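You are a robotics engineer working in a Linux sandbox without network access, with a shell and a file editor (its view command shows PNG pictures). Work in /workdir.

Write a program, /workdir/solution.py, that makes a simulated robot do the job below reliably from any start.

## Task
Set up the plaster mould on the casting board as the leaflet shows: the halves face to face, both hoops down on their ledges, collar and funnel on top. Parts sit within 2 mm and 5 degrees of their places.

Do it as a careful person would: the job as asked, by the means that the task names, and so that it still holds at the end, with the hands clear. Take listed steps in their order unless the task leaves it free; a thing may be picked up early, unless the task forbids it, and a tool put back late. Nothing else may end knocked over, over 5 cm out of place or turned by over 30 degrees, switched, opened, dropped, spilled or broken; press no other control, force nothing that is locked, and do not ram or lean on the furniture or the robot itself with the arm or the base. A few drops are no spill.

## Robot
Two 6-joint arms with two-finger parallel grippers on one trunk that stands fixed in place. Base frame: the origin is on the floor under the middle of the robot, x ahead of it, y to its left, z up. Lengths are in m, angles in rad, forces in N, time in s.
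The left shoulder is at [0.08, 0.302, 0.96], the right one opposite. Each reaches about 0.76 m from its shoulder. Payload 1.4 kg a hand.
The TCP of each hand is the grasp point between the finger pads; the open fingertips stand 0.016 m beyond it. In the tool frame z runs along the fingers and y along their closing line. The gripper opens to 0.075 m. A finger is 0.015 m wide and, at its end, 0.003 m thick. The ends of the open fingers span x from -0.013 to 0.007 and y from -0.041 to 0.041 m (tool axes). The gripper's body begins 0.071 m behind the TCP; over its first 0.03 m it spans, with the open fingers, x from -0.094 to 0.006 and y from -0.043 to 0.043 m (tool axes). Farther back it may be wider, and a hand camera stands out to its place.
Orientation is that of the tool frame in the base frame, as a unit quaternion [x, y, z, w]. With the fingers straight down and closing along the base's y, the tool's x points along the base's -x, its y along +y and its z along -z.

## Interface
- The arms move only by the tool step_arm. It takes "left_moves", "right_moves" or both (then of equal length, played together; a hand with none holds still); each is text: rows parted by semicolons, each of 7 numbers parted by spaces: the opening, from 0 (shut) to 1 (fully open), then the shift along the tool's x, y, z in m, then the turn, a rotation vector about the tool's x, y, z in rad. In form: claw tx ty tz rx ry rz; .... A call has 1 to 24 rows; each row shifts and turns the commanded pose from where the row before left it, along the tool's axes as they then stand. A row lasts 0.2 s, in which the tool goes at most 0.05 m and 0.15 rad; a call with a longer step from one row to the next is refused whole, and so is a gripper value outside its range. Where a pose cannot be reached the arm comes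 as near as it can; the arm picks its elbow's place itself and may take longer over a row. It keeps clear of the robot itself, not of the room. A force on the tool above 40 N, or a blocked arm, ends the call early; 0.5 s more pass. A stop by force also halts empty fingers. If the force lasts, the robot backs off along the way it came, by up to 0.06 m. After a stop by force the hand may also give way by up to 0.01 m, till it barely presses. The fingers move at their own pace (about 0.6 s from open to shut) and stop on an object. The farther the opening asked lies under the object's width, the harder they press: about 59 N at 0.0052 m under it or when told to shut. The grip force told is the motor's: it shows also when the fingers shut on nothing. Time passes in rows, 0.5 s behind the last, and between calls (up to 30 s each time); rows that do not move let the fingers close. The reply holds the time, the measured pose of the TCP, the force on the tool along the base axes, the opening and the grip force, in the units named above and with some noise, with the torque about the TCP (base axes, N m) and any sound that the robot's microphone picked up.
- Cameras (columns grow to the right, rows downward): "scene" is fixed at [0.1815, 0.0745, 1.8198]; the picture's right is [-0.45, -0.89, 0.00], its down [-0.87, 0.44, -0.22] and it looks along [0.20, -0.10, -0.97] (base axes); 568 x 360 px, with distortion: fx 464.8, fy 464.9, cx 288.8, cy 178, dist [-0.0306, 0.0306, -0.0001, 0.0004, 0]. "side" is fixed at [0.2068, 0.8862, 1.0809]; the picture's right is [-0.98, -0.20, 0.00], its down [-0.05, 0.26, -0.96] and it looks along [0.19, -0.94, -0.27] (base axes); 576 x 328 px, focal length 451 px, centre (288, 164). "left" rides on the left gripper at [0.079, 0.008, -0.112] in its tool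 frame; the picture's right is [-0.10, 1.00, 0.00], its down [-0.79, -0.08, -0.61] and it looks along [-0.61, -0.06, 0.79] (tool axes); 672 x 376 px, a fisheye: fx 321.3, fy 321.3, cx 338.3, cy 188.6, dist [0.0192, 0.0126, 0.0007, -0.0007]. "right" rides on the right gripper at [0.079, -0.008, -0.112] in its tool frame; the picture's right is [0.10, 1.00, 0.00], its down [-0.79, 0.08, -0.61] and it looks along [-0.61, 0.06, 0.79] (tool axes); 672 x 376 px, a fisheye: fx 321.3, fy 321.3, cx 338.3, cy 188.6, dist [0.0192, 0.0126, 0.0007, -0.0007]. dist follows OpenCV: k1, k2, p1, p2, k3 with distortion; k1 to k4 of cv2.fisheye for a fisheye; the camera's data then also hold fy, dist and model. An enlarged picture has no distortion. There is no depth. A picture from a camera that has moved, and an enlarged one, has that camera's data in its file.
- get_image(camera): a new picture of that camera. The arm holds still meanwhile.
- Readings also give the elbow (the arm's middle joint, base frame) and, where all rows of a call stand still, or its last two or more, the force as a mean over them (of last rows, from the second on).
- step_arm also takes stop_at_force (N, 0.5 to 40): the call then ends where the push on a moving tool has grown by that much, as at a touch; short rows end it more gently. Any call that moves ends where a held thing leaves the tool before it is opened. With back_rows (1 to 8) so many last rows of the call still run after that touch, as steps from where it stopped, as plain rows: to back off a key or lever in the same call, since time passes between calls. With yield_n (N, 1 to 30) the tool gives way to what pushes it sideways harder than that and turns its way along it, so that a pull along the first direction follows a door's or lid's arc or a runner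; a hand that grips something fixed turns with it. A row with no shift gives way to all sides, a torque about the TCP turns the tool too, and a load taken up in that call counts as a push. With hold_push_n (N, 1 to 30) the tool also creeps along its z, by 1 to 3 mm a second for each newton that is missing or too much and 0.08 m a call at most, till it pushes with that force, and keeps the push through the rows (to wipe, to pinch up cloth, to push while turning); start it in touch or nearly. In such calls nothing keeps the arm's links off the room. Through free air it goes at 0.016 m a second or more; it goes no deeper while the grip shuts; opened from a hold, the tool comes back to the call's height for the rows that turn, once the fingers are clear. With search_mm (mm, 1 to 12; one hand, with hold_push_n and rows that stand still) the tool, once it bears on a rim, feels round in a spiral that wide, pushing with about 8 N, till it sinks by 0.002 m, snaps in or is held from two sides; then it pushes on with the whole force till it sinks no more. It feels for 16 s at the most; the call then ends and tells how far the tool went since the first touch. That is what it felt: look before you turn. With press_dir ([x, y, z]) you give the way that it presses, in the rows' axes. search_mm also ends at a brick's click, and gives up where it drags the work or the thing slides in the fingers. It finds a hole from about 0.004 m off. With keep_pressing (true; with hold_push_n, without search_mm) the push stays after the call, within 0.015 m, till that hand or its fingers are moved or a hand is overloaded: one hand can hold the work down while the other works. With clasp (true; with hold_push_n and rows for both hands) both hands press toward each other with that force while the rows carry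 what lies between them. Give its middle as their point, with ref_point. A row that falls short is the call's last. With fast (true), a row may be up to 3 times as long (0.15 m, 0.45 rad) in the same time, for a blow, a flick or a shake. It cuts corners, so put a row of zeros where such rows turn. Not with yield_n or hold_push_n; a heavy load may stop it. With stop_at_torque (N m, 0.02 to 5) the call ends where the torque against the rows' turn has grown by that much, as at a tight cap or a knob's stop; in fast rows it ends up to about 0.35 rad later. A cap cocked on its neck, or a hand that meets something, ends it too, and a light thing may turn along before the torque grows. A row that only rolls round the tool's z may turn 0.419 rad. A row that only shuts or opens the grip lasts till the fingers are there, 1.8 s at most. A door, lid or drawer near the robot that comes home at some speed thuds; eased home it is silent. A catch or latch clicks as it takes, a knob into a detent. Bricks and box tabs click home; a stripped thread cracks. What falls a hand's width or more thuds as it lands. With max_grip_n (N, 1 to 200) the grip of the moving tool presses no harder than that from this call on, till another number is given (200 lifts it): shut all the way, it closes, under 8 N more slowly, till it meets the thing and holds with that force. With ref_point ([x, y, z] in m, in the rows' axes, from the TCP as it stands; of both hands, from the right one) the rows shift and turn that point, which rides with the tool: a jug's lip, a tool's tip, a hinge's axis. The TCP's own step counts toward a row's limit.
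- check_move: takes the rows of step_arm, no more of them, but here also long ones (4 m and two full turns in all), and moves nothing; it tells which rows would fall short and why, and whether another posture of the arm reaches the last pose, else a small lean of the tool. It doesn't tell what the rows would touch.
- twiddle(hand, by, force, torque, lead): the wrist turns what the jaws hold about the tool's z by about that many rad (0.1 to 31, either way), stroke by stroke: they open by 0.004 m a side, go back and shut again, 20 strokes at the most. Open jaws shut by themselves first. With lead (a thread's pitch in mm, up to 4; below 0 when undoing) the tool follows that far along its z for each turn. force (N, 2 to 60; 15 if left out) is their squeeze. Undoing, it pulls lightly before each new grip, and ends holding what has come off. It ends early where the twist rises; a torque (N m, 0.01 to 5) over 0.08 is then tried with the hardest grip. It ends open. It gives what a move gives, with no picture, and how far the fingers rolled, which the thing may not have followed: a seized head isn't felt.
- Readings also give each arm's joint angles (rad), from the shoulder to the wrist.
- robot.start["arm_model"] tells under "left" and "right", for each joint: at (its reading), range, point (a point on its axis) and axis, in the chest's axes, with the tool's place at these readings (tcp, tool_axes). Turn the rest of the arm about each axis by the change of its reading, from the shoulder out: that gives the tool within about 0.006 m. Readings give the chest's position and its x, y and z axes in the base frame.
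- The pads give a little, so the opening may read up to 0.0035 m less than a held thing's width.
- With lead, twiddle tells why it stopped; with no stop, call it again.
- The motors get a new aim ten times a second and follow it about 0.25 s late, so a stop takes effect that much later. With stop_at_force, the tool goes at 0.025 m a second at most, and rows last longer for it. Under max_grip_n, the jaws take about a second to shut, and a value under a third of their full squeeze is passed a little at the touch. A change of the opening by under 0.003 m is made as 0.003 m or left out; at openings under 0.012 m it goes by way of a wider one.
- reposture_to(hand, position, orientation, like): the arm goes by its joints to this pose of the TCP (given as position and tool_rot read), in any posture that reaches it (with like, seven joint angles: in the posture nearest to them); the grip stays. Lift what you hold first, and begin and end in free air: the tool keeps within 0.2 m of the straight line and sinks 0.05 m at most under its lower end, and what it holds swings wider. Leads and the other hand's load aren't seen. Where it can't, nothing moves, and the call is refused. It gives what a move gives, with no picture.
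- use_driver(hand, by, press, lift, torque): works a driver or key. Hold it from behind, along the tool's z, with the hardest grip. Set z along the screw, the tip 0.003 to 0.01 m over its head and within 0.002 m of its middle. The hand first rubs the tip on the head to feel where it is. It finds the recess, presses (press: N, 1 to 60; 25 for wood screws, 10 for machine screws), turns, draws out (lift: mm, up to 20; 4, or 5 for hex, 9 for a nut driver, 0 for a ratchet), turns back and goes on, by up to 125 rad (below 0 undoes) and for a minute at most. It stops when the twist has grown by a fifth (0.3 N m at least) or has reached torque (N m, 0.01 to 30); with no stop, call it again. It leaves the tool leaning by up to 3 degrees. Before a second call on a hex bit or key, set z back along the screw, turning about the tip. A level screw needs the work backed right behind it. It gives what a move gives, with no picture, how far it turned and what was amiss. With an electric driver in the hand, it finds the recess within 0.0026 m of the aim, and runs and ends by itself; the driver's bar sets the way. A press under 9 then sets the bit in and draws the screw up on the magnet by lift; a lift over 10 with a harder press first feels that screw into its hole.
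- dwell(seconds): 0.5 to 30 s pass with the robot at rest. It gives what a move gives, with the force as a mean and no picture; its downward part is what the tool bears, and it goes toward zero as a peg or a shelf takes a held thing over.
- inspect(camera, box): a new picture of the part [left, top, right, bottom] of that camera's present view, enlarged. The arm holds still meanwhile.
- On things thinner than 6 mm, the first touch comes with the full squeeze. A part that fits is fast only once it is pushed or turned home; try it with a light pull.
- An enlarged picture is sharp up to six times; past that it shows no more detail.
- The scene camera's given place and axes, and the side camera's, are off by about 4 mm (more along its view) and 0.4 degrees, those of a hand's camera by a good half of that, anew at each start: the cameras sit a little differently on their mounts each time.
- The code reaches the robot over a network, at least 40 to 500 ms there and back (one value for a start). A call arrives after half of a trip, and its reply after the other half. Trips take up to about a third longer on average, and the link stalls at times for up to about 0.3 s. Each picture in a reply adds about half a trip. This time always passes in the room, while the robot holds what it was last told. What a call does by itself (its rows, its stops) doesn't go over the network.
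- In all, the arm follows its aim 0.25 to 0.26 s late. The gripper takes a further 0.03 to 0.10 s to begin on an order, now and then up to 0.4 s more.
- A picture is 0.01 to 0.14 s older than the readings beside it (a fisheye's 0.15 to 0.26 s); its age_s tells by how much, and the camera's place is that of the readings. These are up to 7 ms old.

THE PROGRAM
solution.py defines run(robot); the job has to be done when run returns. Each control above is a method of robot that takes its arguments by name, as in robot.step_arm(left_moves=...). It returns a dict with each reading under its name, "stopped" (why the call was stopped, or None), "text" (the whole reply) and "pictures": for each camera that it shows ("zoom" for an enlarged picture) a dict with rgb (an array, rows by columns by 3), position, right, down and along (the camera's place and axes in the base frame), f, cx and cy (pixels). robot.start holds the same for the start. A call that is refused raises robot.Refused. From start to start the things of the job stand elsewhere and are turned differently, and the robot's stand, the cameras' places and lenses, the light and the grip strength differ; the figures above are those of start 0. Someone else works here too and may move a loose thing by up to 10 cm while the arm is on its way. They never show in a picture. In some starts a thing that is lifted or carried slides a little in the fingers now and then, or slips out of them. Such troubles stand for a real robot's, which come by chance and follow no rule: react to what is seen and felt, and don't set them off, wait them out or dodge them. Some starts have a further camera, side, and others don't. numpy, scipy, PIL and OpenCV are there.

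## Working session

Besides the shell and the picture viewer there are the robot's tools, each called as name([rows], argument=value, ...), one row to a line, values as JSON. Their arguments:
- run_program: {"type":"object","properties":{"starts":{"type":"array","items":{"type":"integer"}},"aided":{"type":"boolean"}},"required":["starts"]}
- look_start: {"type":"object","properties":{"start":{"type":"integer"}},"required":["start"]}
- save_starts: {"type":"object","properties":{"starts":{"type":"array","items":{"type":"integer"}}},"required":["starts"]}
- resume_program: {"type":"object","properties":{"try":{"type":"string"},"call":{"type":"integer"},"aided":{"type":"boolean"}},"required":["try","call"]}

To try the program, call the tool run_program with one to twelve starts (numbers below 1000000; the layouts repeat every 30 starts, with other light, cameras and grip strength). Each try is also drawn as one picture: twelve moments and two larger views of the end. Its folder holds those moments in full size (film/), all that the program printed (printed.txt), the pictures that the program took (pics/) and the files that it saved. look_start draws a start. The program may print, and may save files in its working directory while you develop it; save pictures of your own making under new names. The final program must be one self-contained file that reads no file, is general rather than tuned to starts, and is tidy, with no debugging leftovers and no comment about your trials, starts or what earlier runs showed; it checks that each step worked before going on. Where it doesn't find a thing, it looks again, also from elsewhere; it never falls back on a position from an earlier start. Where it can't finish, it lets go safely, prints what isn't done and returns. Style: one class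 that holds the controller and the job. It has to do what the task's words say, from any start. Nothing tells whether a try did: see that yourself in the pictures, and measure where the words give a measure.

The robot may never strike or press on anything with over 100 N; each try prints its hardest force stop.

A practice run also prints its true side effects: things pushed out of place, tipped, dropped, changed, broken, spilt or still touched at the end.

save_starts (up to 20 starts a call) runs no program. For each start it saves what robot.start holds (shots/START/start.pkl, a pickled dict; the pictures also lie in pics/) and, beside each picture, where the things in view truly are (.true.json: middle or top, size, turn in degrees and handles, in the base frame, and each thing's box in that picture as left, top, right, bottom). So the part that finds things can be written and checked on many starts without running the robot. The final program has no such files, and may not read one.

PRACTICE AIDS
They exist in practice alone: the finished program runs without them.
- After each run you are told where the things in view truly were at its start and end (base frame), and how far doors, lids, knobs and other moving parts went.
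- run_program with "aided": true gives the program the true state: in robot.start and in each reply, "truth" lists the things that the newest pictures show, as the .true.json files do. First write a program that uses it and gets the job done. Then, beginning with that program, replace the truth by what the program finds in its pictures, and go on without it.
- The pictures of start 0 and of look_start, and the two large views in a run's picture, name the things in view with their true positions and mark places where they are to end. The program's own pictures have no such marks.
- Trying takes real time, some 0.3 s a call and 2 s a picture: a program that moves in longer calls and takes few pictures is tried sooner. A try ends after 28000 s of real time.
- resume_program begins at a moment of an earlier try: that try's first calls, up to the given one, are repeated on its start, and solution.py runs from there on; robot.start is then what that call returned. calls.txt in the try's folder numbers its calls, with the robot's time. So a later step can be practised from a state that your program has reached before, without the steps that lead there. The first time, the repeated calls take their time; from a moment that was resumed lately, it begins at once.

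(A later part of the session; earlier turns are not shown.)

```bash
cd /workdir && cat src/c2_search.py src/d_shapes.py src/e_arm.py src/f_kit.py
```

```text
# ---------------------------------------------------------------- searching a picture

def on_level(view, pixels, height=TABLE):
    rays, eye = rays_through(view, np.asarray(pixels, float)), view.pose[:3, 3]
    return eye + rays * ((height - eye[2]) / np.minimum(rays[:, 2], -1e-3))[:, None]


def paint_labels(view):
    """The paint of each pixel, judged against the tone of the wood within the arms' reach."""
    pixels = np.mgrid[:view.extent[0]:4, :view.extent[1]:4].reshape(2, -1).T
    near = (np.abs(on_level(view, pixels)[:, :2] - [0.45, 0.1]) < [0.25, 0.45]).all(1)
    seen, wood = view.tones[pixels[near, 1], pixels[near, 0]], PAINT_TONES[0]
    for spread in ((0.7, 0.22, 0.08), (0.4, 0.12, 0.05)):
        alike = (np.abs(seen - wood) < spread).all(1)
        wood = np.median(seen[alike], axis=0) if alike.any() else wood
    names = ("table", "board", "plaster", "unknown", "blue", "red", "yellow")
    paints = np.array([PAINTS.index(name) for name in names])
    steps = (view.tones - wood + PAINT_TONES[0])[..., None, :] - PAINT_TONES[paints]
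    return paints[((steps / LABEL_SPREAD) ** 2).sum(-1).argmin(-1)]


def paint_over(canvas, view, bodies, paint=None, corner=(0, 0)):
    """Draws the bodies' silhouettes: 1 where the paint shows (or anything, if none is named), 2 for other paints."""
    hulls = [(carry(body.pose, part.corners), part.paint) for body in bodies for part in body.shape.solids]
    for corners, own in sorted(hulls, key=lambda hull: hull[0][:, 2].max()):
        pixels = np.clip(project(view, corners)[0] - corner, -2e4, 2e4)
        cv2.fillConvexPoly(canvas, cv2.convexHull(np.round(pixels * 8).astype(np.int32)), 1 if paint in (None, own) else 2, shift=3)
    return canvas


def silhouette(view, bodies, margin=0):
    mask = paint_over(np.zeros(view.extent[::-1], np.uint8), view, bodies)
    return cv2.dilate(mask, np.ones((2 * margin + 1,) * 2)) > 0


def blobs(mask, least):
    """The pixels (column, row) of each patch of a mask that has at least so many, largest first."""
    count, labels, stats, _ = cv2.connectedComponentsWithStats(mask.astype(np.uint8))
    order = sorted(range(1, count), key=lambda i: -stats[i, cv2.CC_STAT_AREA])
    return [np.argwhere(labels == i)[:, ::-1] for i in order if stats[i, cv2.CC_STAT_AREA] >= least]


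def slab(paint, points, bottom, top):
    """A body over the convex hull of points on the table; heights in mm above the table."""
    outline = cv2.approxPolyDP(cv2.convexHull((points[:, :2] / MM).astype(np.float32)), 1.5, True)[:, 0]
    outline = cv2.convexHull(outline)[:, 0].astype(float)
    rings = [np.c_[outline, np.full(len(outline), z)] for z in (bottom, top)]
    return Record(shape=shape([solid(paint, *rings, edged=False)]), pose=pose(TABLE * UP))


def find_table(view, labels):
    wood = cv2.morphologyEx((labels == PAINTS.index("table")).astype(np.uint8), cv2.MORPH_OPEN, np.ones((7, 7)))
    patches = blobs(wood, 200)
    if not patches:
        return None
    return slab("table", on_level(view, np.concatenate([p for p in patches if len(p) > len(patches[0]) / 6])), -20, 0)


def find_easel(view, labels):
    """The leaflet's easel: a white face with wood along its lower edge and no white beside it."""
    def face(across, up):
        return np.array([(x, v * EASEL_DEPTH, max(v, 0) * EASEL_HEIGHT) for x in across for v in up]) * MM
    edge, white = EASEL_WIDTH / 2, labels == PAINTS.index("plaster")
    along, inner, outer = np.linspace(6 - edge, edge - 6, 11), (6 - edge, edge - 6), (-8 - edge, edge + 8)
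    tests = ((face(along, (0.02,)), white), (face(along, (-0.05,)), labels == PAINTS.index("table")),
             (np.r_[face(inner, (0.1, 0.3, 0.5, 0.7)), face(along[::2], (0.45, 0.97))], white),
             (face(outer, (0.02, 0.15, 0.3, 0.5)), ~white))
    best, score = np.array([0.65, 0.05, -np.pi / 2]), 0
    for steps, counts, blur in (((0.012, 0.03, 0.06), (22, 15, 17), 3), ((0.003, 0.004, 0.012), (8, 9, 8), 1)):
        grid = best + np.mgrid[tuple(slice(-n, n + 1) for n in counts)].reshape(3, -1).T * steps
        frames = pose(np.c_[grid[:, :2], np.full(len(grid), TABLE)], turn(2, grid[:, 2]))
        scores = 0
        for points, mask in tests:
            share, pixels = cv2.GaussianBlur(mask.astype(np.float32), (0, 0), blur), project(view, carry(frames, points))[0]
            columns, rows = np.moveaxis(np.clip(np.round(pixels).astype(int), 0, view.extent - 1), -1, 0)
            scores = scores + np.where(within(view, pixels), share[rows, columns], 0.55).mean(1) / len(tests)
        best, score = grid[scores.argmax()], scores.max()
    return Record(shape=SHAPES["easel"], pose=pose([*best[:2], TABLE], turn(2, best[2]))) if score > 0.65 else None


def strange_patches(view, labels, table, known, margin):
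    """The patches on the table that are neither wood nor within a margin of a known body."""
    strange = (labels != PAINTS.index("table")) & ~silhouette(view, known, margin)
    strange &= cv2.erode(silhouette(view, [table]).astype(np.uint8), np.ones((9, 9))) > 0
    return blobs(strange, 45)


def likely_poses(view, evidence, patch, group, paint, yaws):
    """Slides the silhouette of a group of bodies over a patch of the evidence; gives a score and a pose for each yaw."""
    height, centre = TABLE + carry(group[0].pose, group[0].shape.middle[None])[0, 2], patch.mean(0)
    spot = on_level(view, [centre], height)[0]
    frames = pose([*spot[:2], TABLE], turn(2, yaws))
    pixels = project(view, carry(frames, np.concatenate([carry(b.pose, b.shape.corners) for b in group])))[0]
    low, high = np.floor(pixels.min((0, 1))).astype(int) - 5, np.ceil(pixels.max((0, 1))).astype(int) + 5
    if (high - low).max() > 1.2 * view.extent.max():
        return []
    slide = np.ceil(np.ptp(patch, axis=0) / 2).astype(int) + 6
    window = cv2.warpAffine(evidence, np.c_[np.eye(2), slide - low], tuple(int(n) for n in high - low + 2 * slide), borderValue=0.5)
    found = []
    for frame in frames:
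        bodies = [Record(shape=b.shape, pose=frame @ b.pose) for b in group]
        stamp = paint_over(np.zeros((high - low)[::-1], np.uint8), view, bodies, paint, low)
        rim = (cv2.dilate(stamp, np.ones((7, 7))) > 0) & (stamp == 0)
        weights = (stamp == 1) / max((stamp == 1).sum(), 1) - 0.8 * rim / max(rim.sum(), 1)
        _, score, _, at = cv2.minMaxLoc(cv2.matchTemplate(window, weights.astype(np.float32), cv2.TM_CCORR))
        found.append((score, shifted(frame, on_level(view, [centre + at - slide], height)[0] - spot)))
    return found


def peaks(found):
    """Those of a round of scored yaws that beat their neighbours."""
    scores = np.array([score for score, _ in found])
    return [found[i] for i in range(len(found)) if scores[i] >= np.take(scores, range(i - 3, i + 4), mode="wrap").max()]


# ---------------------------------------------------------------- the kit (mm; origins at the middle of the underside)

def board_shape():
    solids = [box("board", -75, 75, -60, 60, 2.8, 20, 0.9)]
    for sx in (1, -1):
        for sy in (1, -1):
            for (x0, x1), (y0, y1) in (((49.3, 58), (12.5, 39)), ((30.5, 58), (30.3, 39))):
                solids.append(box("cleat", *sorted((sx * x0, sx * x1)), *sorted((sy * y0, sy * y1)), 19, 26, 0.35))
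    return shape(solids)


def key(x, y, z):
    return solid("plaster", circle(x, y, 5, z), circle(x, y, 4.6, z + 2), circle(x, y, 2.6, z + 6))


def half_shape():
    """The parting face looks along -x; the other three sides step in at two ledges."""
    def level(inset, z):
        return ring(-24, 24 - inset, inset - 29, 29 - inset, z)
    form = shape([solid("plaster", level(0, 0.4), level(0, 17.7)),
                  solid("plaster", level(3.1, 17.7), level(3.1, 50.4), level(4.7, 52)),
                  solid("plaster", level(6.1, 52), level(6.1, 78.4), level(7.7, 80)), key(4, 0, 80)])
    whole = (form.points[:, 0] > -23.9 * MM) | (np.abs(form.points[:, 1]) > 13 * MM)
    form.points, form.tangents = form.points[whole], form.tangents[whole]
    return form


def hoop_shape(paint, x, y, wall=2.85, top=13.8):
    form = shape([box(paint, -x, x, y - wall, y, 0.1, top), box(paint, -x, x, -y, wall - y, 0.1, top),
                  box(paint, x - wall, x, -y, y, 0.1, top), box(paint, -x, wall - x, -y, y, 0.1, top)])
    sharp = (np.abs(form.points[:, 0]) < (x - 1.5) * MM) | (np.abs(form.points[:, 1]) < (y - 1.5) * MM)
    form.points, form.tangents = form.points[sharp], form.tangents[sharp]
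    return form


def funnel_shape():
    return shape([solid("yellow", circle(0, 0, 12.9, 14, 32), circle(0, 0, 25.7, 35.6, 32), circle(0, 0, 25.7, 48, 32)),
                  solid("yellow", circle(0, 0, 7, 0, 16), circle(0, 0, 8, 2.2, 16), circle(0, 0, 8, 14, 16))])


def easel_shape():
    x, y = EASEL_WIDTH / 2, EASEL_DEPTH
    return shape([solid("paper", ring(-x, x, 0, y + 5, 0), ring(-x, x, y, y + 5, EASEL_HEIGHT), edged=False)])


def trunk_shape():
    shoulders = [solid("unknown", circle(60, y, 55, 860), circle(60, y, 55, 1020), edged=False) for y in (-300, 300)]
    return shape([box("unknown", -80, 166, -438, 438, 800, 866, edged=False)] + shoulders)


SHAPES = {"board": board_shape(), "half": half_shape(), "funnel": funnel_shape(), "easel": easel_shape(), "trunk": trunk_shape(),
          "foot": shape([box("plaster", -48, 48, -29, 29, 1.7, 20)]
                        + [key(x, y, 20) for x in (-32, 32) for y in (-14, 14)]),
          "collar": shape([box("plaster", -42, 42, -23, 23, 0.7, 20)]),
          "blue": hoop_shape("blue", 48.5, 29.55), "red": hoop_shape("red", 45.5, 26.5),
          "hand": shape([box("unknown", -140, 115, -85, 85, -290, 20, edged=False)]),
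          "holder": shape([solid("table", circle(0, 0, 42, 0), circle(0, 0, 42, 21), edged=False)])}


# ---------------------------------------------------------------- the arms

SIDES = {"left": 1.0, "right": -1.0}
UPPER_ARM, FOREARM, WRIST, TCP = 0.264, (0.245, 0.0, 0.06), 0.074, (-0.044, 0.0, -0.1663)
JOINT_AXES = (2, 1, 1, 1, 0, 2)
LOWEST = np.array([-2.583, -1.536, 0.48, -1.536, 0.035, -2.059])
HIGHEST = np.array([3.019, 2.059, 3.054, 1.536, 3.107, 2.059])
PARKED = np.array([-0.9, 0.0, 1.45, 1.45, 1.57, 0.0])
LINK_WEIGHTS = ((1, 14.4, (0, 0, 0.132)), (2, 9.6, (0.12, 0, 0.05)), (3, 4.6, (0.01, 0, -0.055)), (5, 9.8, (-0.01, 0, -0.05)))
FRICTION, FRICTION_PER_TORQUE = np.array([3.3, 4.0, 1.5, 7.0, 5.0, 5.3]) * 1e-3, np.array([0, 1.1, 1.5, 0, 0, 0]) * 1e-3
SCATTER = np.array([1.0, 3.5, 5.0, 3.5, 2.5, 2.0]) * 1e-3
DROOP = np.array([0, 8, 8, 0, 0, 0]) * 1e-3
READING_SPREAD = np.array([0.12 * MM] * 3 + [0.6e-3] * 3)
PLAY = np.array([3.0, 0.7, 0.5, 0.5, 0.6, 0.6]) * 1e-3
FULL_OPENING = 75 * MM

# What the pictures teach about an arm, six numbers each: joint offsets, sag per torque, play, a passing joint error,
# a nudge of the arm's base and one of the camera on its mount.
OFFSETS, SAG, BACKLASH, PASSING, BASE, MOUNT = (slice(6 * i, 6 * i + 6) for i in range(6))
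ARM_MEAN = np.r_[np.zeros(6), np.array([0, 1, 2, 6, 3, 0]) * 1e-3, PLAY, np.zeros(18)]
ARM_SPREAD = np.r_[np.array([1, 1.3, 1.3, 2.5, 2.5, 2.5]) * DEG, np.array([0, 1.5, 3, 5, 4, 0]) * 1e-3, 0.4 * PLAY,
                   np.array([1.5, 1.5, 1.5, 2, 2, 2]) * 1e-3, [2.5 * MM] * 3, [0.4 * DEG] * 3, [2.5 * MM] * 3, [0.25 * DEG] * 3]


def joint_signs(hand):
    return np.array([-SIDES[hand], 1, 1, 1, SIDES[hand], SIDES[hand]])


def shoulder(hand):
    return np.array([0.06, 0.3 * SIDES[hand], 0.96])


def links(hand, joints):
    """The frames of an arm's six links and of its tool, for one set of joint angles or an array of them."""
    angles = (np.asarray(joints) - np.array([0, 0, 1, 1, 1, 0]) * np.pi / 2) * joint_signs(hand)
    places = (shoulder(hand), (0.02, 0, 0), (0, 0, UPPER_ARM), FOREARM, (0, 0, -WRIST), (0, 0, 0))
    frames = [np.eye(4)]
    for i, (place, axis) in enumerate(zip(places, JOINT_AXES)):
        frames.append(frames[-1] @ pose(place, turn(axis, angles[..., i])))
    return frames[1:] + [frames[-1] @ pose(TCP, DOWNWARD)]


def forward(hand, joints):
    return links(hand, joints)[-1]


def backward(hand, tool):
    """The joint angles for tool poses; where one is out of reach the elbow comes out straight."""
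    x, z = -tool[..., :3, 0], tool[..., :3, 2]
    wrist = tool[..., :3, 3] - TCP[0] * x + TCP[2] * z - shoulder(hand)
    swing = np.arctan2(wrist[..., 1], wrist[..., 0])
    x, z, wrist = (np.einsum("...ji,...j->i...", turn(2, swing), v) for v in (x, z, wrist))
    aside, pitch = np.arcsin(np.clip(z[1], -1, 1)), np.arctan2(-z[0], -z[2])
    out, up = wrist[0] - 0.02 + WRIST * np.sin(pitch), wrist[2] + WRIST * np.cos(pitch)
    forearm = size(FOREARM)
    bend = np.arccos(np.clip((out ** 2 + up ** 2 - UPPER_ARM ** 2 - forearm ** 2) / (2 * UPPER_ARM * forearm), -1, 1))
    lift = np.arctan2(out, up) - np.arctan2(forearm * np.sin(bend), UPPER_ARM + forearm * np.cos(bend))
    elbow = bend + np.arctan2(FOREARM[2], FOREARM[0])
    ahead, above = np.cos(pitch) * x[0] - np.sin(pitch) * x[2], np.sin(pitch) * x[0] + np.cos(pitch) * x[2]
    roll = np.arctan2(np.cos(aside) * x[1] + np.sin(aside) * above, ahead)
    angles = np.stack([swing, lift, elbow, pitch + np.pi - lift - elbow, aside, roll], -1)
    return angles * joint_signs(hand) + np.array([0, 0, 0, 0, np.pi / 2, 0])


def jacobian(hand, joints):
    """The nudge of the tool for each joint's turn, and the torque of gravity on each joint."""
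    frames = links(hand, joints)
    axes = np.array([f[:3, axis] for f, axis in zip(frames, JOINT_AXES)]) * joint_signs(hand)[:, None]
    origins = np.array([f[:3, 3] for f in frames[:6]])
    torques = sum(-weight * np.cross(axes, carry(frames[link], np.array([centre])) - origins)[:, 2] * (np.arange(6) <= link)
                  for link, weight, centre in LINK_WEIGHTS)
    return np.r_[np.cross(axes, frames[6][:3, 3] - origins).T, axes.T], torques


def displaced(hand, joints, by):
    """Joint angles that shift the tool by about that much, giving up its orientation first where the reach ends."""
    goal, weights = shifted(forward(hand, joints), by), np.array([1, 1, 1, 0.08, 0.08, 0.08])
    for _ in range(8):
        rates, miss = jacobian(hand, joints)[0] * weights[:, None], gap(forward(hand, joints), goal) * weights
        stiffness = np.where(np.minimum(joints - LOWEST, HIGHEST - joints) < 0.061, 0.1, 3e-4)
        step = np.linalg.solve(rates.T @ rates + np.diag(stiffness), rates.T @ miss)
        joints = np.clip(joints + np.clip(step, -0.3, 0.3), LOWEST + 0.06, HIGHEST - 0.06)
    return joints


def lever(offset):
    """How a nudge of a body shows at a point that lies this far from its origin."""
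    out = np.eye(6)
    out[:3, 3:] = np.cross(offset, np.eye(3))
    return out


def in_parent(frame):
    """Turns nudges along a frame's axes into nudges along its parent's."""
    return np.kron(np.eye(2), frame[:3, :3])


# ---------------------------------------------------------------- the hand (mm, tool frame)

# Sections of a finger from its tip back: z, the span along x, thickness.
FINGER = ((15.3, -6.3, 5.2, 3), (5, -12.8, 6.2, 4.8), (-10, -23.3, 6.2, 7.3), (-42, -46.8, 6.2, 19.5), (-62, -94, 6.2, 25))


def hand_shape(width, traced):
    """The hand as its camera sees it: either with edges to be traced, or a little larger, as a mask."""
    paint, grow = ("finger", 0) if traced else ("unknown", 1)
    solids = [box("unknown", -96, 10, -70, 70, -105, -61, edged=False)]
    for side in (1, -1):
        rings = [ring(x0 - grow, x1 + grow, *sorted(side * (width / MM / 2 + y) for y in (-grow / 2, thick + grow)), z + grow)
                 for z, x0, x1, thick in FINGER]
        solids += [solid(paint, *rings[i:i + 2], edged=traced and i < 3) for i in range(4)]
    form = shape(solids)
    front = form.points[:, 2] > -38 * MM
    form.points, form.tangents = form.points[front], form.tangents[front]
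    return form


def hand_spheres():
    """Spheres that cover the shut hand, and the side to which each moves as it opens."""
    depths, *profile = np.array(((16, -7.5, 7.5, 3),) + FINGER[1:])[::-1].T
    spheres = []
    for z in (16, 11, 6, 1, -5, -12, -20, -30, -42, -52, -62):
        x0, x1, thick = (np.interp(z, depths, values) for values in profile)
        for x in np.linspace(x0, max(x1, 7.5), int((x1 - x0) / (5 if z > -10 else 11)) + 2):
            spheres += [(x, side * y, z, 0, side) for side in (1, -1) for y in (0, thick)]
    spheres += [(x, y, -80, 11, 0) for x in np.linspace(-86, -2, 7) for y in np.linspace(-42, 42, 7)]
    spheres += [(-44, 0, -120, 32, 0), (-85, 0, -110, 20, 0), (-44, 0, -240, 50, 0), (88, 0, -124, 23, 0)]
    spheres += [(x, 0, -124, 9, 0) for x in (0, 18, 36, 54)]
    spheres += [(*point, 35, 0) for point in circle(-44, 0, 55, -170, 8)]
    spheres = np.array(spheres, float)
    return Record(centres=spheres[:, :3] * MM, radii=spheres[:, 3] * MM, sides=spheres[:, 4])


HAND = hand_spheres()


def hand_points(width):
    return HAND.centres + np.multiply.outer(width, np.outer(HAND.sides, [0, 0.5, 0]))


def clearance(points, radii, bodies, enough=40 * MM):
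    """For each set of spheres, the least gap to any of the bodies, up to a gap that is enough."""
    flat = points.reshape(-1, 3)
    radii = np.broadcast_to(radii, points.shape[:-1]).ravel()
    gaps = np.full(len(flat), float(enough))
    lows, highs = (np.ascontiguousarray(flat.T + sign * (radii + enough)) for sign in (-1, 1))
    for body in bodies:
        corners = carry(body.pose, body.shape.corners)
        near = np.flatnonzero(((lows < corners.max(0)[:, None]) & (highs > corners.min(0)[:, None])).all(0))
        local = (flat[near] - body.pose[:3, 3]) @ body.pose[:3, :3]
        faces = np.min([(part.normals @ local.T - part.offsets[:, None]).max(0) for part in body.shape.solids], axis=0)
        gaps[near] = np.minimum(gaps[near], faces - radii[near])
    return gaps.reshape(points.shape[:-1]).min(-1)


# ---------------------------------------------------------------- how the parts are held and where they go

PAD_DEPTH = 8 * MM
LEANS = np.arange(-42, 61, 6) * DEG
LEVEL_LEANS = np.r_[-114:-50:12, 66, 72:130:9] * DEG
ROUND = np.arange(24) * 15 * DEG
SKEWS = np.array([-20, -14, -7, 7, 14, 20]) * DEG
TILTS = np.array([-9, -5, 5, 9]) * DEG
ALONG = (-37, -29, -20, -10, 0, 10, 20, 29, 37)


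def pinches(width, offsets, heights, yaws=(0, np.pi), leans=LEANS, skews=(0,), tilts=(0,), frame=np.eye(4), cost=0.0):
    """Grips across the y of a frame within a part, leaning about the closing line (lengths in mm).

    taking and holding are the tool's poses in the part's frame before and after the pads have squared it up, by the
    angle twist. A twisted grip reaches farther but is too unsure to seat a part with.
    """
    choices = np.meshgrid(offsets, heights, leans, yaws, skews, tilts)
    offset, height, lean, yaw, skew, slant = (choice.ravel() for choice in choices)
    axes = turn(2, yaw) @ turn(1, -lean) @ DOWNWARD
    pads = np.c_[offset, np.zeros(len(offset)), height] * MM
    taking, holding = (frame @ pose(pads - PAD_DEPTH * a[:, :, 2], a) for a in (turn(2, skew) @ turn(0, slant) @ axes, axes))
    return Record(taking=taking, holding=holding, twist=np.hypot(skew, slant), width=np.full(len(pads), width * MM),
                  opening=np.minimum(FULL_OPENING, (width + 22) * MM + np.abs(skew) * 0.04),
                  cost=cost + ((offset - np.median(offsets)) / 25) ** 2 + (height - min(heights)) / 12 + (skew / (4 * DEG)) ** 2 + (slant / (2 * DEG)) ** 2)


def joined(*families):
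    return Record(**{name: np.concatenate([vars(family)[name] for family in families]) for name in vars(families[0])})


def some(grips, index):
    return Record(**{name: values[index] for name, values in vars(grips).items()})


def crosswise(x):
    return pose([x * MM, 0, 0], turn(2, np.pi / 2))


def block_grips(width, offsets):
    return joined(pinches(width, offsets, (11, 14, 17)), pinches(width, offsets[::2], (15,), skews=SKEWS, cost=8),
                  pinches(width, offsets[::2], (16, 19), skews=SKEWS, tilts=TILTS, cost=8))


def hoop_grips(length, width):
    ends = [pinches(2.85, (-12, 0, 12), (12, 14.5), frame=crosswise(side * (length - 2.85) / 2), cost=4) for side in (1, -1)]
    return joined(pinches(width, ALONG, (11, 13, 15)), *ends)


def half_grips():
    """Grips near the top of a half, and for one that lies on its side also grips round its middle."""
    return joined(pinches(45.8, (-13, -8, -3, 2, 7), (63, 66, 69)),
                  pinches(41.9, (-16, 16), (63, 66, 69), frame=crosswise(-3.05), cost=5),
                  pinches(51.8, (-8, -2, 4), (38,), leans=LEVEL_LEANS, cost=3),
                  pinches(45.8, (-8, -2, 4), (63,), leans=LEVEL_LEANS, cost=3),
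                  pinches(44.9, (-19, 19), (45,), leans=LEVEL_LEANS, frame=crosswise(-1.55), cost=5),
                  pinches(41.9, (-14, 14), (63,), leans=LEVEL_LEANS, frame=crosswise(-3.05), cost=5))


def funnel_grips():
    return joined(pinches(51.8, (0,), (42,), ROUND), pinches(51.8, (0,), (42,), ROUND, LEVEL_LEANS, cost=3))


def clear_of_itself(form, grips):
    """Those grips for which the hand comes down round the part and shuts on it with the pads alone."""
    def room(grips):
        part, sweep = [Record(shape=form, pose=np.eye(4))], pose(np.outer((0, 0.01, 0.025), UP)) @ grips.taking[:, None]
        opened = clearance(carry(sweep, hand_points(grips.opening)[:, None]), HAND.radii, part, 3 * MM).min(1)
        return np.minimum(opened, clearance(carry(grips.holding, hand_points(grips.width + 5 * MM)), HAND.radii, part, 3 * MM))
    return some(grips, np.concatenate([room(some(grips, slice(i, i + 200))) for i in range(0, len(grips.cost), 200)]) > 2.4 * MM)


def toppled(form, axis, angle):
    """The pose over the table of a part that has tipped over by so many degrees."""
    axes = turn(axis, angle * DEG)
    return pose(-np.r_[(axes @ form.middle)[:2], (form.corners @ axes[2]).min()], axes)


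def kind_of_part(name, paint, period, weight=0.0, entry=0, rise=0, seat=(0, 0, 0), grips=None, rest=0, falls=()):
    """period: the turn after which it looks the same; weight in N; seat: its place on what bears it; entry: the height
    over its seat at which it engages; rise: the height from which it is lowered; rest: its height over the table (mm);
    falls: the axes and angles by which it may tip over."""
    return name, Record(paint=paint, period=period, weight=weight, entry=entry * MM, rise=rise * MM, seat=np.array(seat) * MM,
                        grips=grips and clear_of_itself(SHAPES[name], grips), rest=rest * MM,
                        rests=[pose(rest * MM * UP)] + [toppled(SHAPES[name], *fall) for fall in falls])


KIT = dict([
    kind_of_part("board", "board", np.pi),
    kind_of_part("foot", "plaster", np.pi, 1.8, 6, 32, (0, 0, 20.7), block_grips(58, ALONG)),
    kind_of_part("half", "plaster", 2 * np.pi, 2.4, 6, 40, (24, 0, 20), half_grips(), 0, ((1, -90), (1, 95), (0, -95), (0, 95))),
    kind_of_part("blue", "blue", np.pi, 0.2, 34, 78, (0, 0, 17.8), hoop_grips(97, 59)),
    kind_of_part("red", "red", np.pi, 0.2, 28, 46, (0, 0, 52), hoop_grips(91, 53)),
    kind_of_part("collar", "plaster", np.pi, 1.2, 6, 30, (0, 0, 80), block_grips(46, ALONG[1:-1])),
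    kind_of_part("funnel", "yellow", 15 * DEG, 0.2, 14, 32, (0, 0, 6), funnel_grips(), 7, ((1, 62),))])
STEPS = ("foot", "half", "half", "blue", "red", "collar", "funnel")
AFTER_HALVES = ("blue", "red", "collar")
SEARCH_ORDER = ((("board",), 0.55), (("yellow",), 0.42), (("blue",), 0.55), (("red",), 0.55), (("plaster", "unknown"), 0.6))
SEEN = 0.45
WORK_MIDDLE = np.array([0.43, 0.07])
HAND_VIEW = (150, 0, 526, 376)
LOOKOUTS = [np.array([swing, 0.1, 1.75, 1.25, 1.57, 0.0]) for swing in (0.0, 0.55, 1.1)]
RELAY_COST = 10.0
MOST_MOVES, MOST_SETBACKS = 80, 24
SQUEEZE = 35.0
HOVER, VIEWING = 55 * MM, 125 * MM
ASKEW = pose(axes=np.r_[[np.eye(3)], turn(0, [-0.15, 0.15]), turn(1, [-0.15, 0.15])])
PICTURE_NOISE = np.array([0.15 * MM] * 3 + [0.12 * DEG] * 3)
MISS_WEIGHTS = np.array([1, 1, 0.4, 0.04, 0.04, 0.045])
JOINT_SETS = np.array(list(product((0, 1), repeat=6)))
TABLE_LEVEL = Record(shape=shape([box("table", 100, 1500, -1500, 1500, -100, 0, edged=False)]), pose=pose(TABLE * UP))
TRUNK = Record(shape=SHAPES["trunk"], pose=np.eye(4))
ROUTE_CHOICES = sorted(product((0, 0.07, 0.1, 0.13, 0.16, 0.2, 0.24, 0.3), (0, 0.1, 0.22)), key=sum)


def among(thing, things):
    return any(thing is other for other in things)


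def yaws_of(kind, rest, step):
    """The turns about the vertical in which a part that rests in this way looks different."""
    return np.arange(0, (2 * np.pi if tilt(rest) else KIT[kind].period) - DEG, step)


def on_table(across, angle):
    return np.array([across, across, 0, 0, 0, angle])


def in_air(across, angle):
    return np.repeat([across, angle], 3)


def in_pads(along, angle):
    return np.array([along, 0, along, 0, angle, 0])


def way_in(height, beside):
    """Where a part is, in its seat's frame, at a height over it: beside another part, it curves in above the keys."""
    return np.array([max(height - 6 * MM, 0) ** 2 / 0.06 * beside, 0, height])


def between_pads(in_hand, holding):
    """A part's pose in the hand once the pads have centred it and turned its sides flat against them."""
    pads = carry(holding, PAD_DEPTH * UP[None])[0]
    squared = nudged(in_hand @ pose(pads), np.r_[np.zeros(3), np.cross(in_hand[:3, :3] @ holding[:3, 1], [0, 1, 0])])
    return shifted(squared, [0, -squared[1, 3], 0]) @ pose(-pads)
```

```bash
cd /workdir && cat src/g_motion.py
```

```text
class MouldJob:
    """Controller and job. One Kalman filter holds both arms' errors and every part's pose, in the scene camera's
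    idea of the base frame. A step that fails raises RuntimeError; the job then draws back, looks and plans anew."""

    def __init__(self, robot):
        self.robot = robot
        self.reply = robot.start
        self.things = [Record(kind=kind, shape=SHAPES[kind], slot=slice(6 * i, 6 * i + 6), pose=None, rest=np.eye(4), arm=None,
                              mounted=False, placed=False, relayed=False, alarms=0, failures=[], count=0, support=0.0)
                       for i, kind in enumerate(("board", "holder") + STEPS)]
        self.board, self.holder = self.things[:2]
        self.table, self.easel, self.clutter, self.surveyed, self.fallen = None, None, [], False, set()
        self.arms = []
        for i, hand in enumerate(SIDES):
            first, read = 6 * len(self.things) + len(ARM_MEAN) * i, self.reading(hand)
            self.arms.append(Record(hand=hand, slot=slice(first, first + len(ARM_MEAN)), model=ARM_MEAN.copy(), mount=None,
                                    read=read, aim=read, slack=np.zeros(6), drag=np.ones(6), parked=False,
                                    width=self.reply[hand + "_grip_width"], opening=FULL_OPENING, thing=None, target=None, grip=None))
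        self.covariance = np.diag(np.r_[np.zeros(6 * len(self.things)), ARM_SPREAD, ARM_SPREAD] ** 2)
        shared = np.zeros((len(self.covariance), 6))
        for arm in self.arms:
            shared[arm.slot][BASE] = lever(shoulder(arm.hand) - [*WORK_MIDDLE, TABLE]) * [7 * MM, 7 * MM, 3 * MM, 0, 0, 0.5 * DEG]
        self.covariance += shared @ shared.T

    # ------------------------------------------------------------ where the arms are

    def reading(self, hand):
        """The joint angles as read, sharpened by the reading of the tool's pose."""
        joints = np.delete(self.reply[hand + "_joint angles"], 2)
        tool = pose(self.reply[hand + "_position"], Rotation.from_quat(self.reply[hand + "_tool_rot"]).as_matrix())
        rates, miss = jacobian(hand, joints)[0] / READING_SPREAD[:, None], gap(forward(hand, joints), tool) / READING_SPREAD
        return joints + np.linalg.solve(rates.T @ rates + np.eye(6) / 0.6e-3 ** 2, rates.T @ miss)

    def error_terms(self, arm, read, slack):
        """The matrix that turns an arm's first 24 model numbers into true minus read joint angles."""
        return np.hstack([np.eye(6), np.diag(jacobian(arm.hand, read)[1]), -np.diag(slack), np.eye(6)])

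    def error(self, arm, read, slack):
        return self.error_terms(arm, read, slack) @ arm.model[:BASE.start]

    def joints(self, arm):
        return arm.read + self.error(arm, arm.read, arm.slack)

    def base(self, arm):
        return nudged(pose(shoulder(arm.hand)), arm.model[BASE]) @ pose(-shoulder(arm.hand))

    def tool(self, arm, joints=None):
        return self.base(arm) @ forward(arm.hand, self.joints(arm) if joints is None else joints)

    def joints_for(self, arm, tool):
        return backward(arm.hand, inverse(self.base(arm)) @ tool)

    def margin(self, arm, joints):
        """How far true joint angles keep the motors from the ends of their range."""
        read = joints - self.error(arm, arm.read, np.zeros(6))
        return np.minimum(np.minimum(read, joints) - LOWEST, HIGHEST - read).min(-1)

    def tool_rates(self, arm):
        """The tool's nudge for a change of the filter's state."""
        rates = np.zeros((6, len(self.covariance)))
        own = rates[:, arm.slot]
        own[:, :BASE.start] = jacobian(arm.hand, self.joints(arm))[0] @ self.error_terms(arm, arm.read, arm.slack)
        own[:, BASE] = lever(self.tool(arm)[:3, 3] - shoulder(arm.hand))
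        return rates

    def doubt(self, arm):
        """The standard deviation of the tool's place relative to the board."""
        rates = self.tool_rates(arm)[:3]
        rates[:, self.board.slot] = -np.eye(6)[:3]
        return float(np.sqrt(np.trace(rates @ self.covariance @ rates.T)))

    # ------------------------------------------------------------ moving

    def take_readings(self, reply):
        self.reply = reply
        for arm in self.arms:
            if arm.hand + "_position" not in reply:
                continue
            read = self.reading(arm.hand)
            moved, arm.read, arm.width = read - arm.read, read, reply[arm.hand + "_grip_width"]
            arm.slack = np.clip(arm.slack + moved / np.maximum(PLAY, 1.5e-3), -1, 1)
            kept, passing = np.exp(-size(moved) / 0.8), np.arange(arm.slot.start, arm.slot.stop)[PASSING]
            arm.model[PASSING] *= kept
            self.covariance[passing] *= kept
            self.covariance[:, passing] *= kept
            self.covariance[passing, passing] += (1 - kept ** 2) * ARM_SPREAD[PASSING] ** 2
            if arm.thing:
                arm.thing.pose = self.tool(arm) @ arm.thing.in_hand

    def holds(self, arm):
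        """Whether the opening fits the grip."""
        return max(arm.grip.width - 4.5 * MM, 0.3 * arm.grip.width) < arm.width < arm.grip.width + 2.5 * MM + 0.025 * arm.grip.twist

    def play(self, arm, aims):
        """Sends commanded joint angles as rows, in as many calls as it takes."""
        rows, last = [], arm.aim
        for aim in aims:
            step = gap(forward(arm.hand, last), forward(arm.hand, aim))
            count = int(max(size(step[:3]) / 0.045, size(step[3:]) / 0.135)) + 1
            rows += list(np.linspace(last, aim, count + 1)[1:])
            last = aim
        for batch in np.array_split(rows, (len(rows) + 23) // 24):
            frames = forward(arm.hand, np.r_[[arm.aim], batch])
            steps = [gap(np.eye(4), step) for step in inverse(frames[:-1]) @ frames[1:]]
            text = "; ".join(" ".join(f"{value:.7f}" for value in (arm.opening / FULL_OPENING, *step)) for step in steps)
            try:
                self.take_readings(self.robot.step_arm(**{arm.hand + "_moves": text}, max_grip_n=SQUEEZE))
            except self.robot.Refused as refusal:
                raise RuntimeError(f"a move was refused: {refusal}") from refusal
            arm.aim, arm.parked = batch[-1], False
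            if self.reply["stopped"] or np.abs(arm.aim - arm.read).max() > 0.15:
                arm.aim = arm.read
                raise RuntimeError(f"the {arm.hand} arm stopped short: {self.reply['stopped']}")
            if arm.thing and not self.holds(arm):
                raise RuntimeError(f"the {arm.thing.kind} slipped")

    def drive(self, arm, path, free=True):
        """Follows true joint angles, one set a row, leading each joint by its friction and play in the way it turns.

        After a move through free air, what the joints still lack corrects the idea of the commanded pose.
        """
        goal, way, slack, aims = self.joints(arm), np.zeros(6), arm.slack, []
        start, weight = goal, KIT[arm.thing.kind].weight if arm.thing else 0.0
        for joints in path:
            moving = np.abs(joints - goal) > 0.5e-3
            way, goal = np.where(moving, np.sign(joints - goal), way), np.where(moving, joints, goal)
            slack = np.where(way != 0, way, slack)
            rates, torques = jacobian(arm.hand, goal)
            friction = FRICTION + FRICTION_PER_TORQUE * np.abs(torques)
            read = goal - self.error(arm, goal - arm.model[OFFSETS], slack)
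            aims.append(read + friction * arm.drag * way + DROOP * weight * rates[2])
        self.play(arm, aims + aims[-1:] * (1 + (len(aims) > 5)))
        turned_back = (way * (goal - start) < 0) | (np.ptp(np.r_[[start], path], axis=0) > 0.03)
        arm.slack = np.where(turned_back, slack, arm.slack)
        if free:
            lack, gain = read - arm.read, 0.1 / (1 + (2 * SCATTER / friction) ** 2)
            arm.aim = arm.aim - 0.4 * np.where(way != 0, lack, (lack + np.sign(lack) * friction) * (np.abs(lack) > SCATTER))
            arm.drag = np.clip(arm.drag + gain * np.clip(lack * way / friction, -1, 1), 0.5, 1.8)

    def glide(self, arm, goal, pace=8 * MM, free=True):
        """Takes the tool along a straight line, at so much a row."""
        start = self.tool(arm)
        step = gap(start, goal)
        count = int(max(size(step[:3]), 0.15 * size(step[3:])) / pace) + 1
        path = self.joints_for(arm, np.array([nudged(start, step * share) for share in np.arange(1, count + 1) / count]))
        if self.margin(arm, path[-1]) < min(0.0, self.margin(arm, self.joints(arm))):
            raise RuntimeError(f"the {arm.hand} arm can't reach that far")
        self.drive(arm, path, free)

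    def rise(self, arm, by, pace=8 * MM):
        """Takes the tool straight up, letting it lean where the reach ends."""
        path, count = [self.joints(arm)], int(by / pace) + 1
        for _ in range(count):
            path.append(displaced(arm.hand, path[-1], by / count * UP))
        self.drive(arm, path[1:])

    def offset(self, arm, goal):
        """The nudge that would take the held part, or else the tool, to where it belongs with the tool at a goal."""
        point = arm.thing.in_hand if arm.thing else np.eye(4)
        return gap(self.tool(arm) @ point, goal @ point)

    def miss(self, arm, goal):
        return size(self.offset(arm, goal) * MISS_WEIGHTS)

    def inch(self, arm, goal, free=True):
        """A short move toward a pose with only those joints that gain more than they scatter; False if there are none."""
        joints, point = self.joints(arm), arm.thing.pose[:3, 3] if arm.thing else self.tool(arm)[:3, 3]
        rates = MISS_WEIGHTS[:, None] * lever(point - self.tool(arm)[:3, 3]) @ jacobian(arm.hand, joints)[0]
        wanted, used = self.offset(arm, goal) * MISS_WEIGHTS, rates * JOINT_SETS[:, None]
        moves = (inverse(np.swapaxes(used, 1, 2) @ used + 2e-5 * np.eye(6)) @ (wanted @ used)[..., None])[..., 0]
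        left = ((moves @ rates.T - wanted) ** 2).sum(1) + 0.5 * ((used * SCATTER) ** 2).sum((1, 2))
        move = moves[left.argmin()]
        if not move.any() or self.margin(arm, joints + move) < min(0.0, self.margin(arm, joints)):
            return False
        self.drive(arm, np.linspace(joints, joints + move, int(size(self.offset(arm, goal)[:3]) / (3 * MM)) + 2)[1:], free)
        return True

    def settle(self, arm, goal, within, tries=3, free=True):
        """Corrects the joints until the tool rests at a pose."""
        for _ in range(tries):
            if self.miss(arm, goal) < within:
                break
            if self.miss(arm, goal) > 3.5 * MM:
                self.glide(arm, goal, free=free)
            elif not self.inch(arm, goal, free):
                break

    def come_to_rest(self, arm):
        for _ in range(4):
            before = self.tool(arm)
            self.take_readings(self.robot.dwell(seconds=0.5))
            if size(gap(before, self.tool(arm))[:3]) < 0.6 * MM:
                break

    def work_jaws(self, arm, opening):
        arm.opening = opening
        self.play(arm, [arm.aim] * (6 if opening == 0 else 3))

    def spheres(self, arm):
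        """Centres (tool frame) and radii that cover the hand and what it holds."""
        if not arm.thing:
            return hand_points(max(arm.opening, arm.width)), HAND.radii
        load = carry(arm.thing.in_hand, np.r_[arm.thing.shape.points[::5], arm.thing.shape.corners[::3]])
        return np.r_[hand_points(arm.width), load], np.r_[HAND.radii, np.zeros(len(load))]

    def surroundings(self, besides=None):
        """All that stands on the table."""
        return self.clutter + [self.easel] * bool(self.easel) + [thing for thing in self.standing() if thing is not besides]

    def other(self, arm):
        return self.arms[arm is self.arms[0]]

    def obstacles(self, arm):
        """All that this arm's hand must keep off, the table apart."""
        return self.surroundings() + [TRUNK, Record(shape=SHAPES["hand"], pose=self.tool(self.other(arm)))]

    def standing(self):
        return [thing for thing in self.things if thing.pose is not None and not thing.arm]

    def route(self, arm, goal, floor=0.0):
        """The lowest way through the air, not under a floor, to some joint angles that keeps clear of everything."""
        start, (centres, radii) = self.joints(arm), self.spheres(arm)
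        bodies, wanted = self.obstacles(arm) + [TABLE_LEVEL], min(14 * MM + 1.5 * self.doubt(arm), 50 * MM)
        best, best_lack = None, np.inf
        for level, back in ROUTE_CHOICES:
            def raised(joints, inward=0.0):
                place = forward(arm.hand, joints)[:3, 3]
                toward = (shoulder(arm.hand) - place) * [1, 1, 0]
                by = max(TABLE + max(level, floor) - place[2], 0) * UP + toward * min(inward / size(toward), 1 - 0.22 / size(toward))
                return displaced(arm.hand, joints, by) if by[2] or inward else joints
            ends = raised(start), raised(goal)
            corners = [start, ends[0], raised((ends[0] + ends[1]) / 2, back), ends[1], goal]
            path = [start]
            for a, b in zip(corners, corners[1:]):
                step = gap(forward(arm.hand, a), forward(arm.hand, b))
                count = np.ceil(max(size(step[:3]) / 0.012, np.abs(b - a).max() / 0.04, size(step[3:]) / 0.055))
                path += list(np.linspace(a, b, int(count) + 1)[1:])
            tools = self.tool(arm, np.array(path))
            gaps = clearance(carry(tools, centres), radii, bodies)
            away = [np.linalg.norm(tools[:, :3, 3] - tools[end, :3, 3], axis=1) for end in (0, -1)]
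            allowed = np.minimum(wanted, np.minimum(gaps[0] + 0.15 * away[0], gaps[-1] + 0.15 * away[1]) - 2 * MM)
            lack = (allowed - gaps).max()
            if lack < best_lack and gaps.min() > min(gaps[0], gaps[-1], 5 * MM) - 2 * MM:
                best, best_lack = np.array(path), lack
            if best_lack <= 0:
                break
        if best is None:
            raise RuntimeError(f"no free way for the {arm.hand} arm")
        return best

    def travel(self, arm, goal):
        """Goes to some joint angles; high over the table while it isn't known where everything stands."""
        floor = 0.0 if self.surveyed and not self.lost() else 0.2
        self.drive(arm, self.route(arm, goal, floor)[::-2][::-1])

    def park(self, arm):
        if not arm.parked:
            self.travel(arm, PARKED)
            arm.parked = True
```

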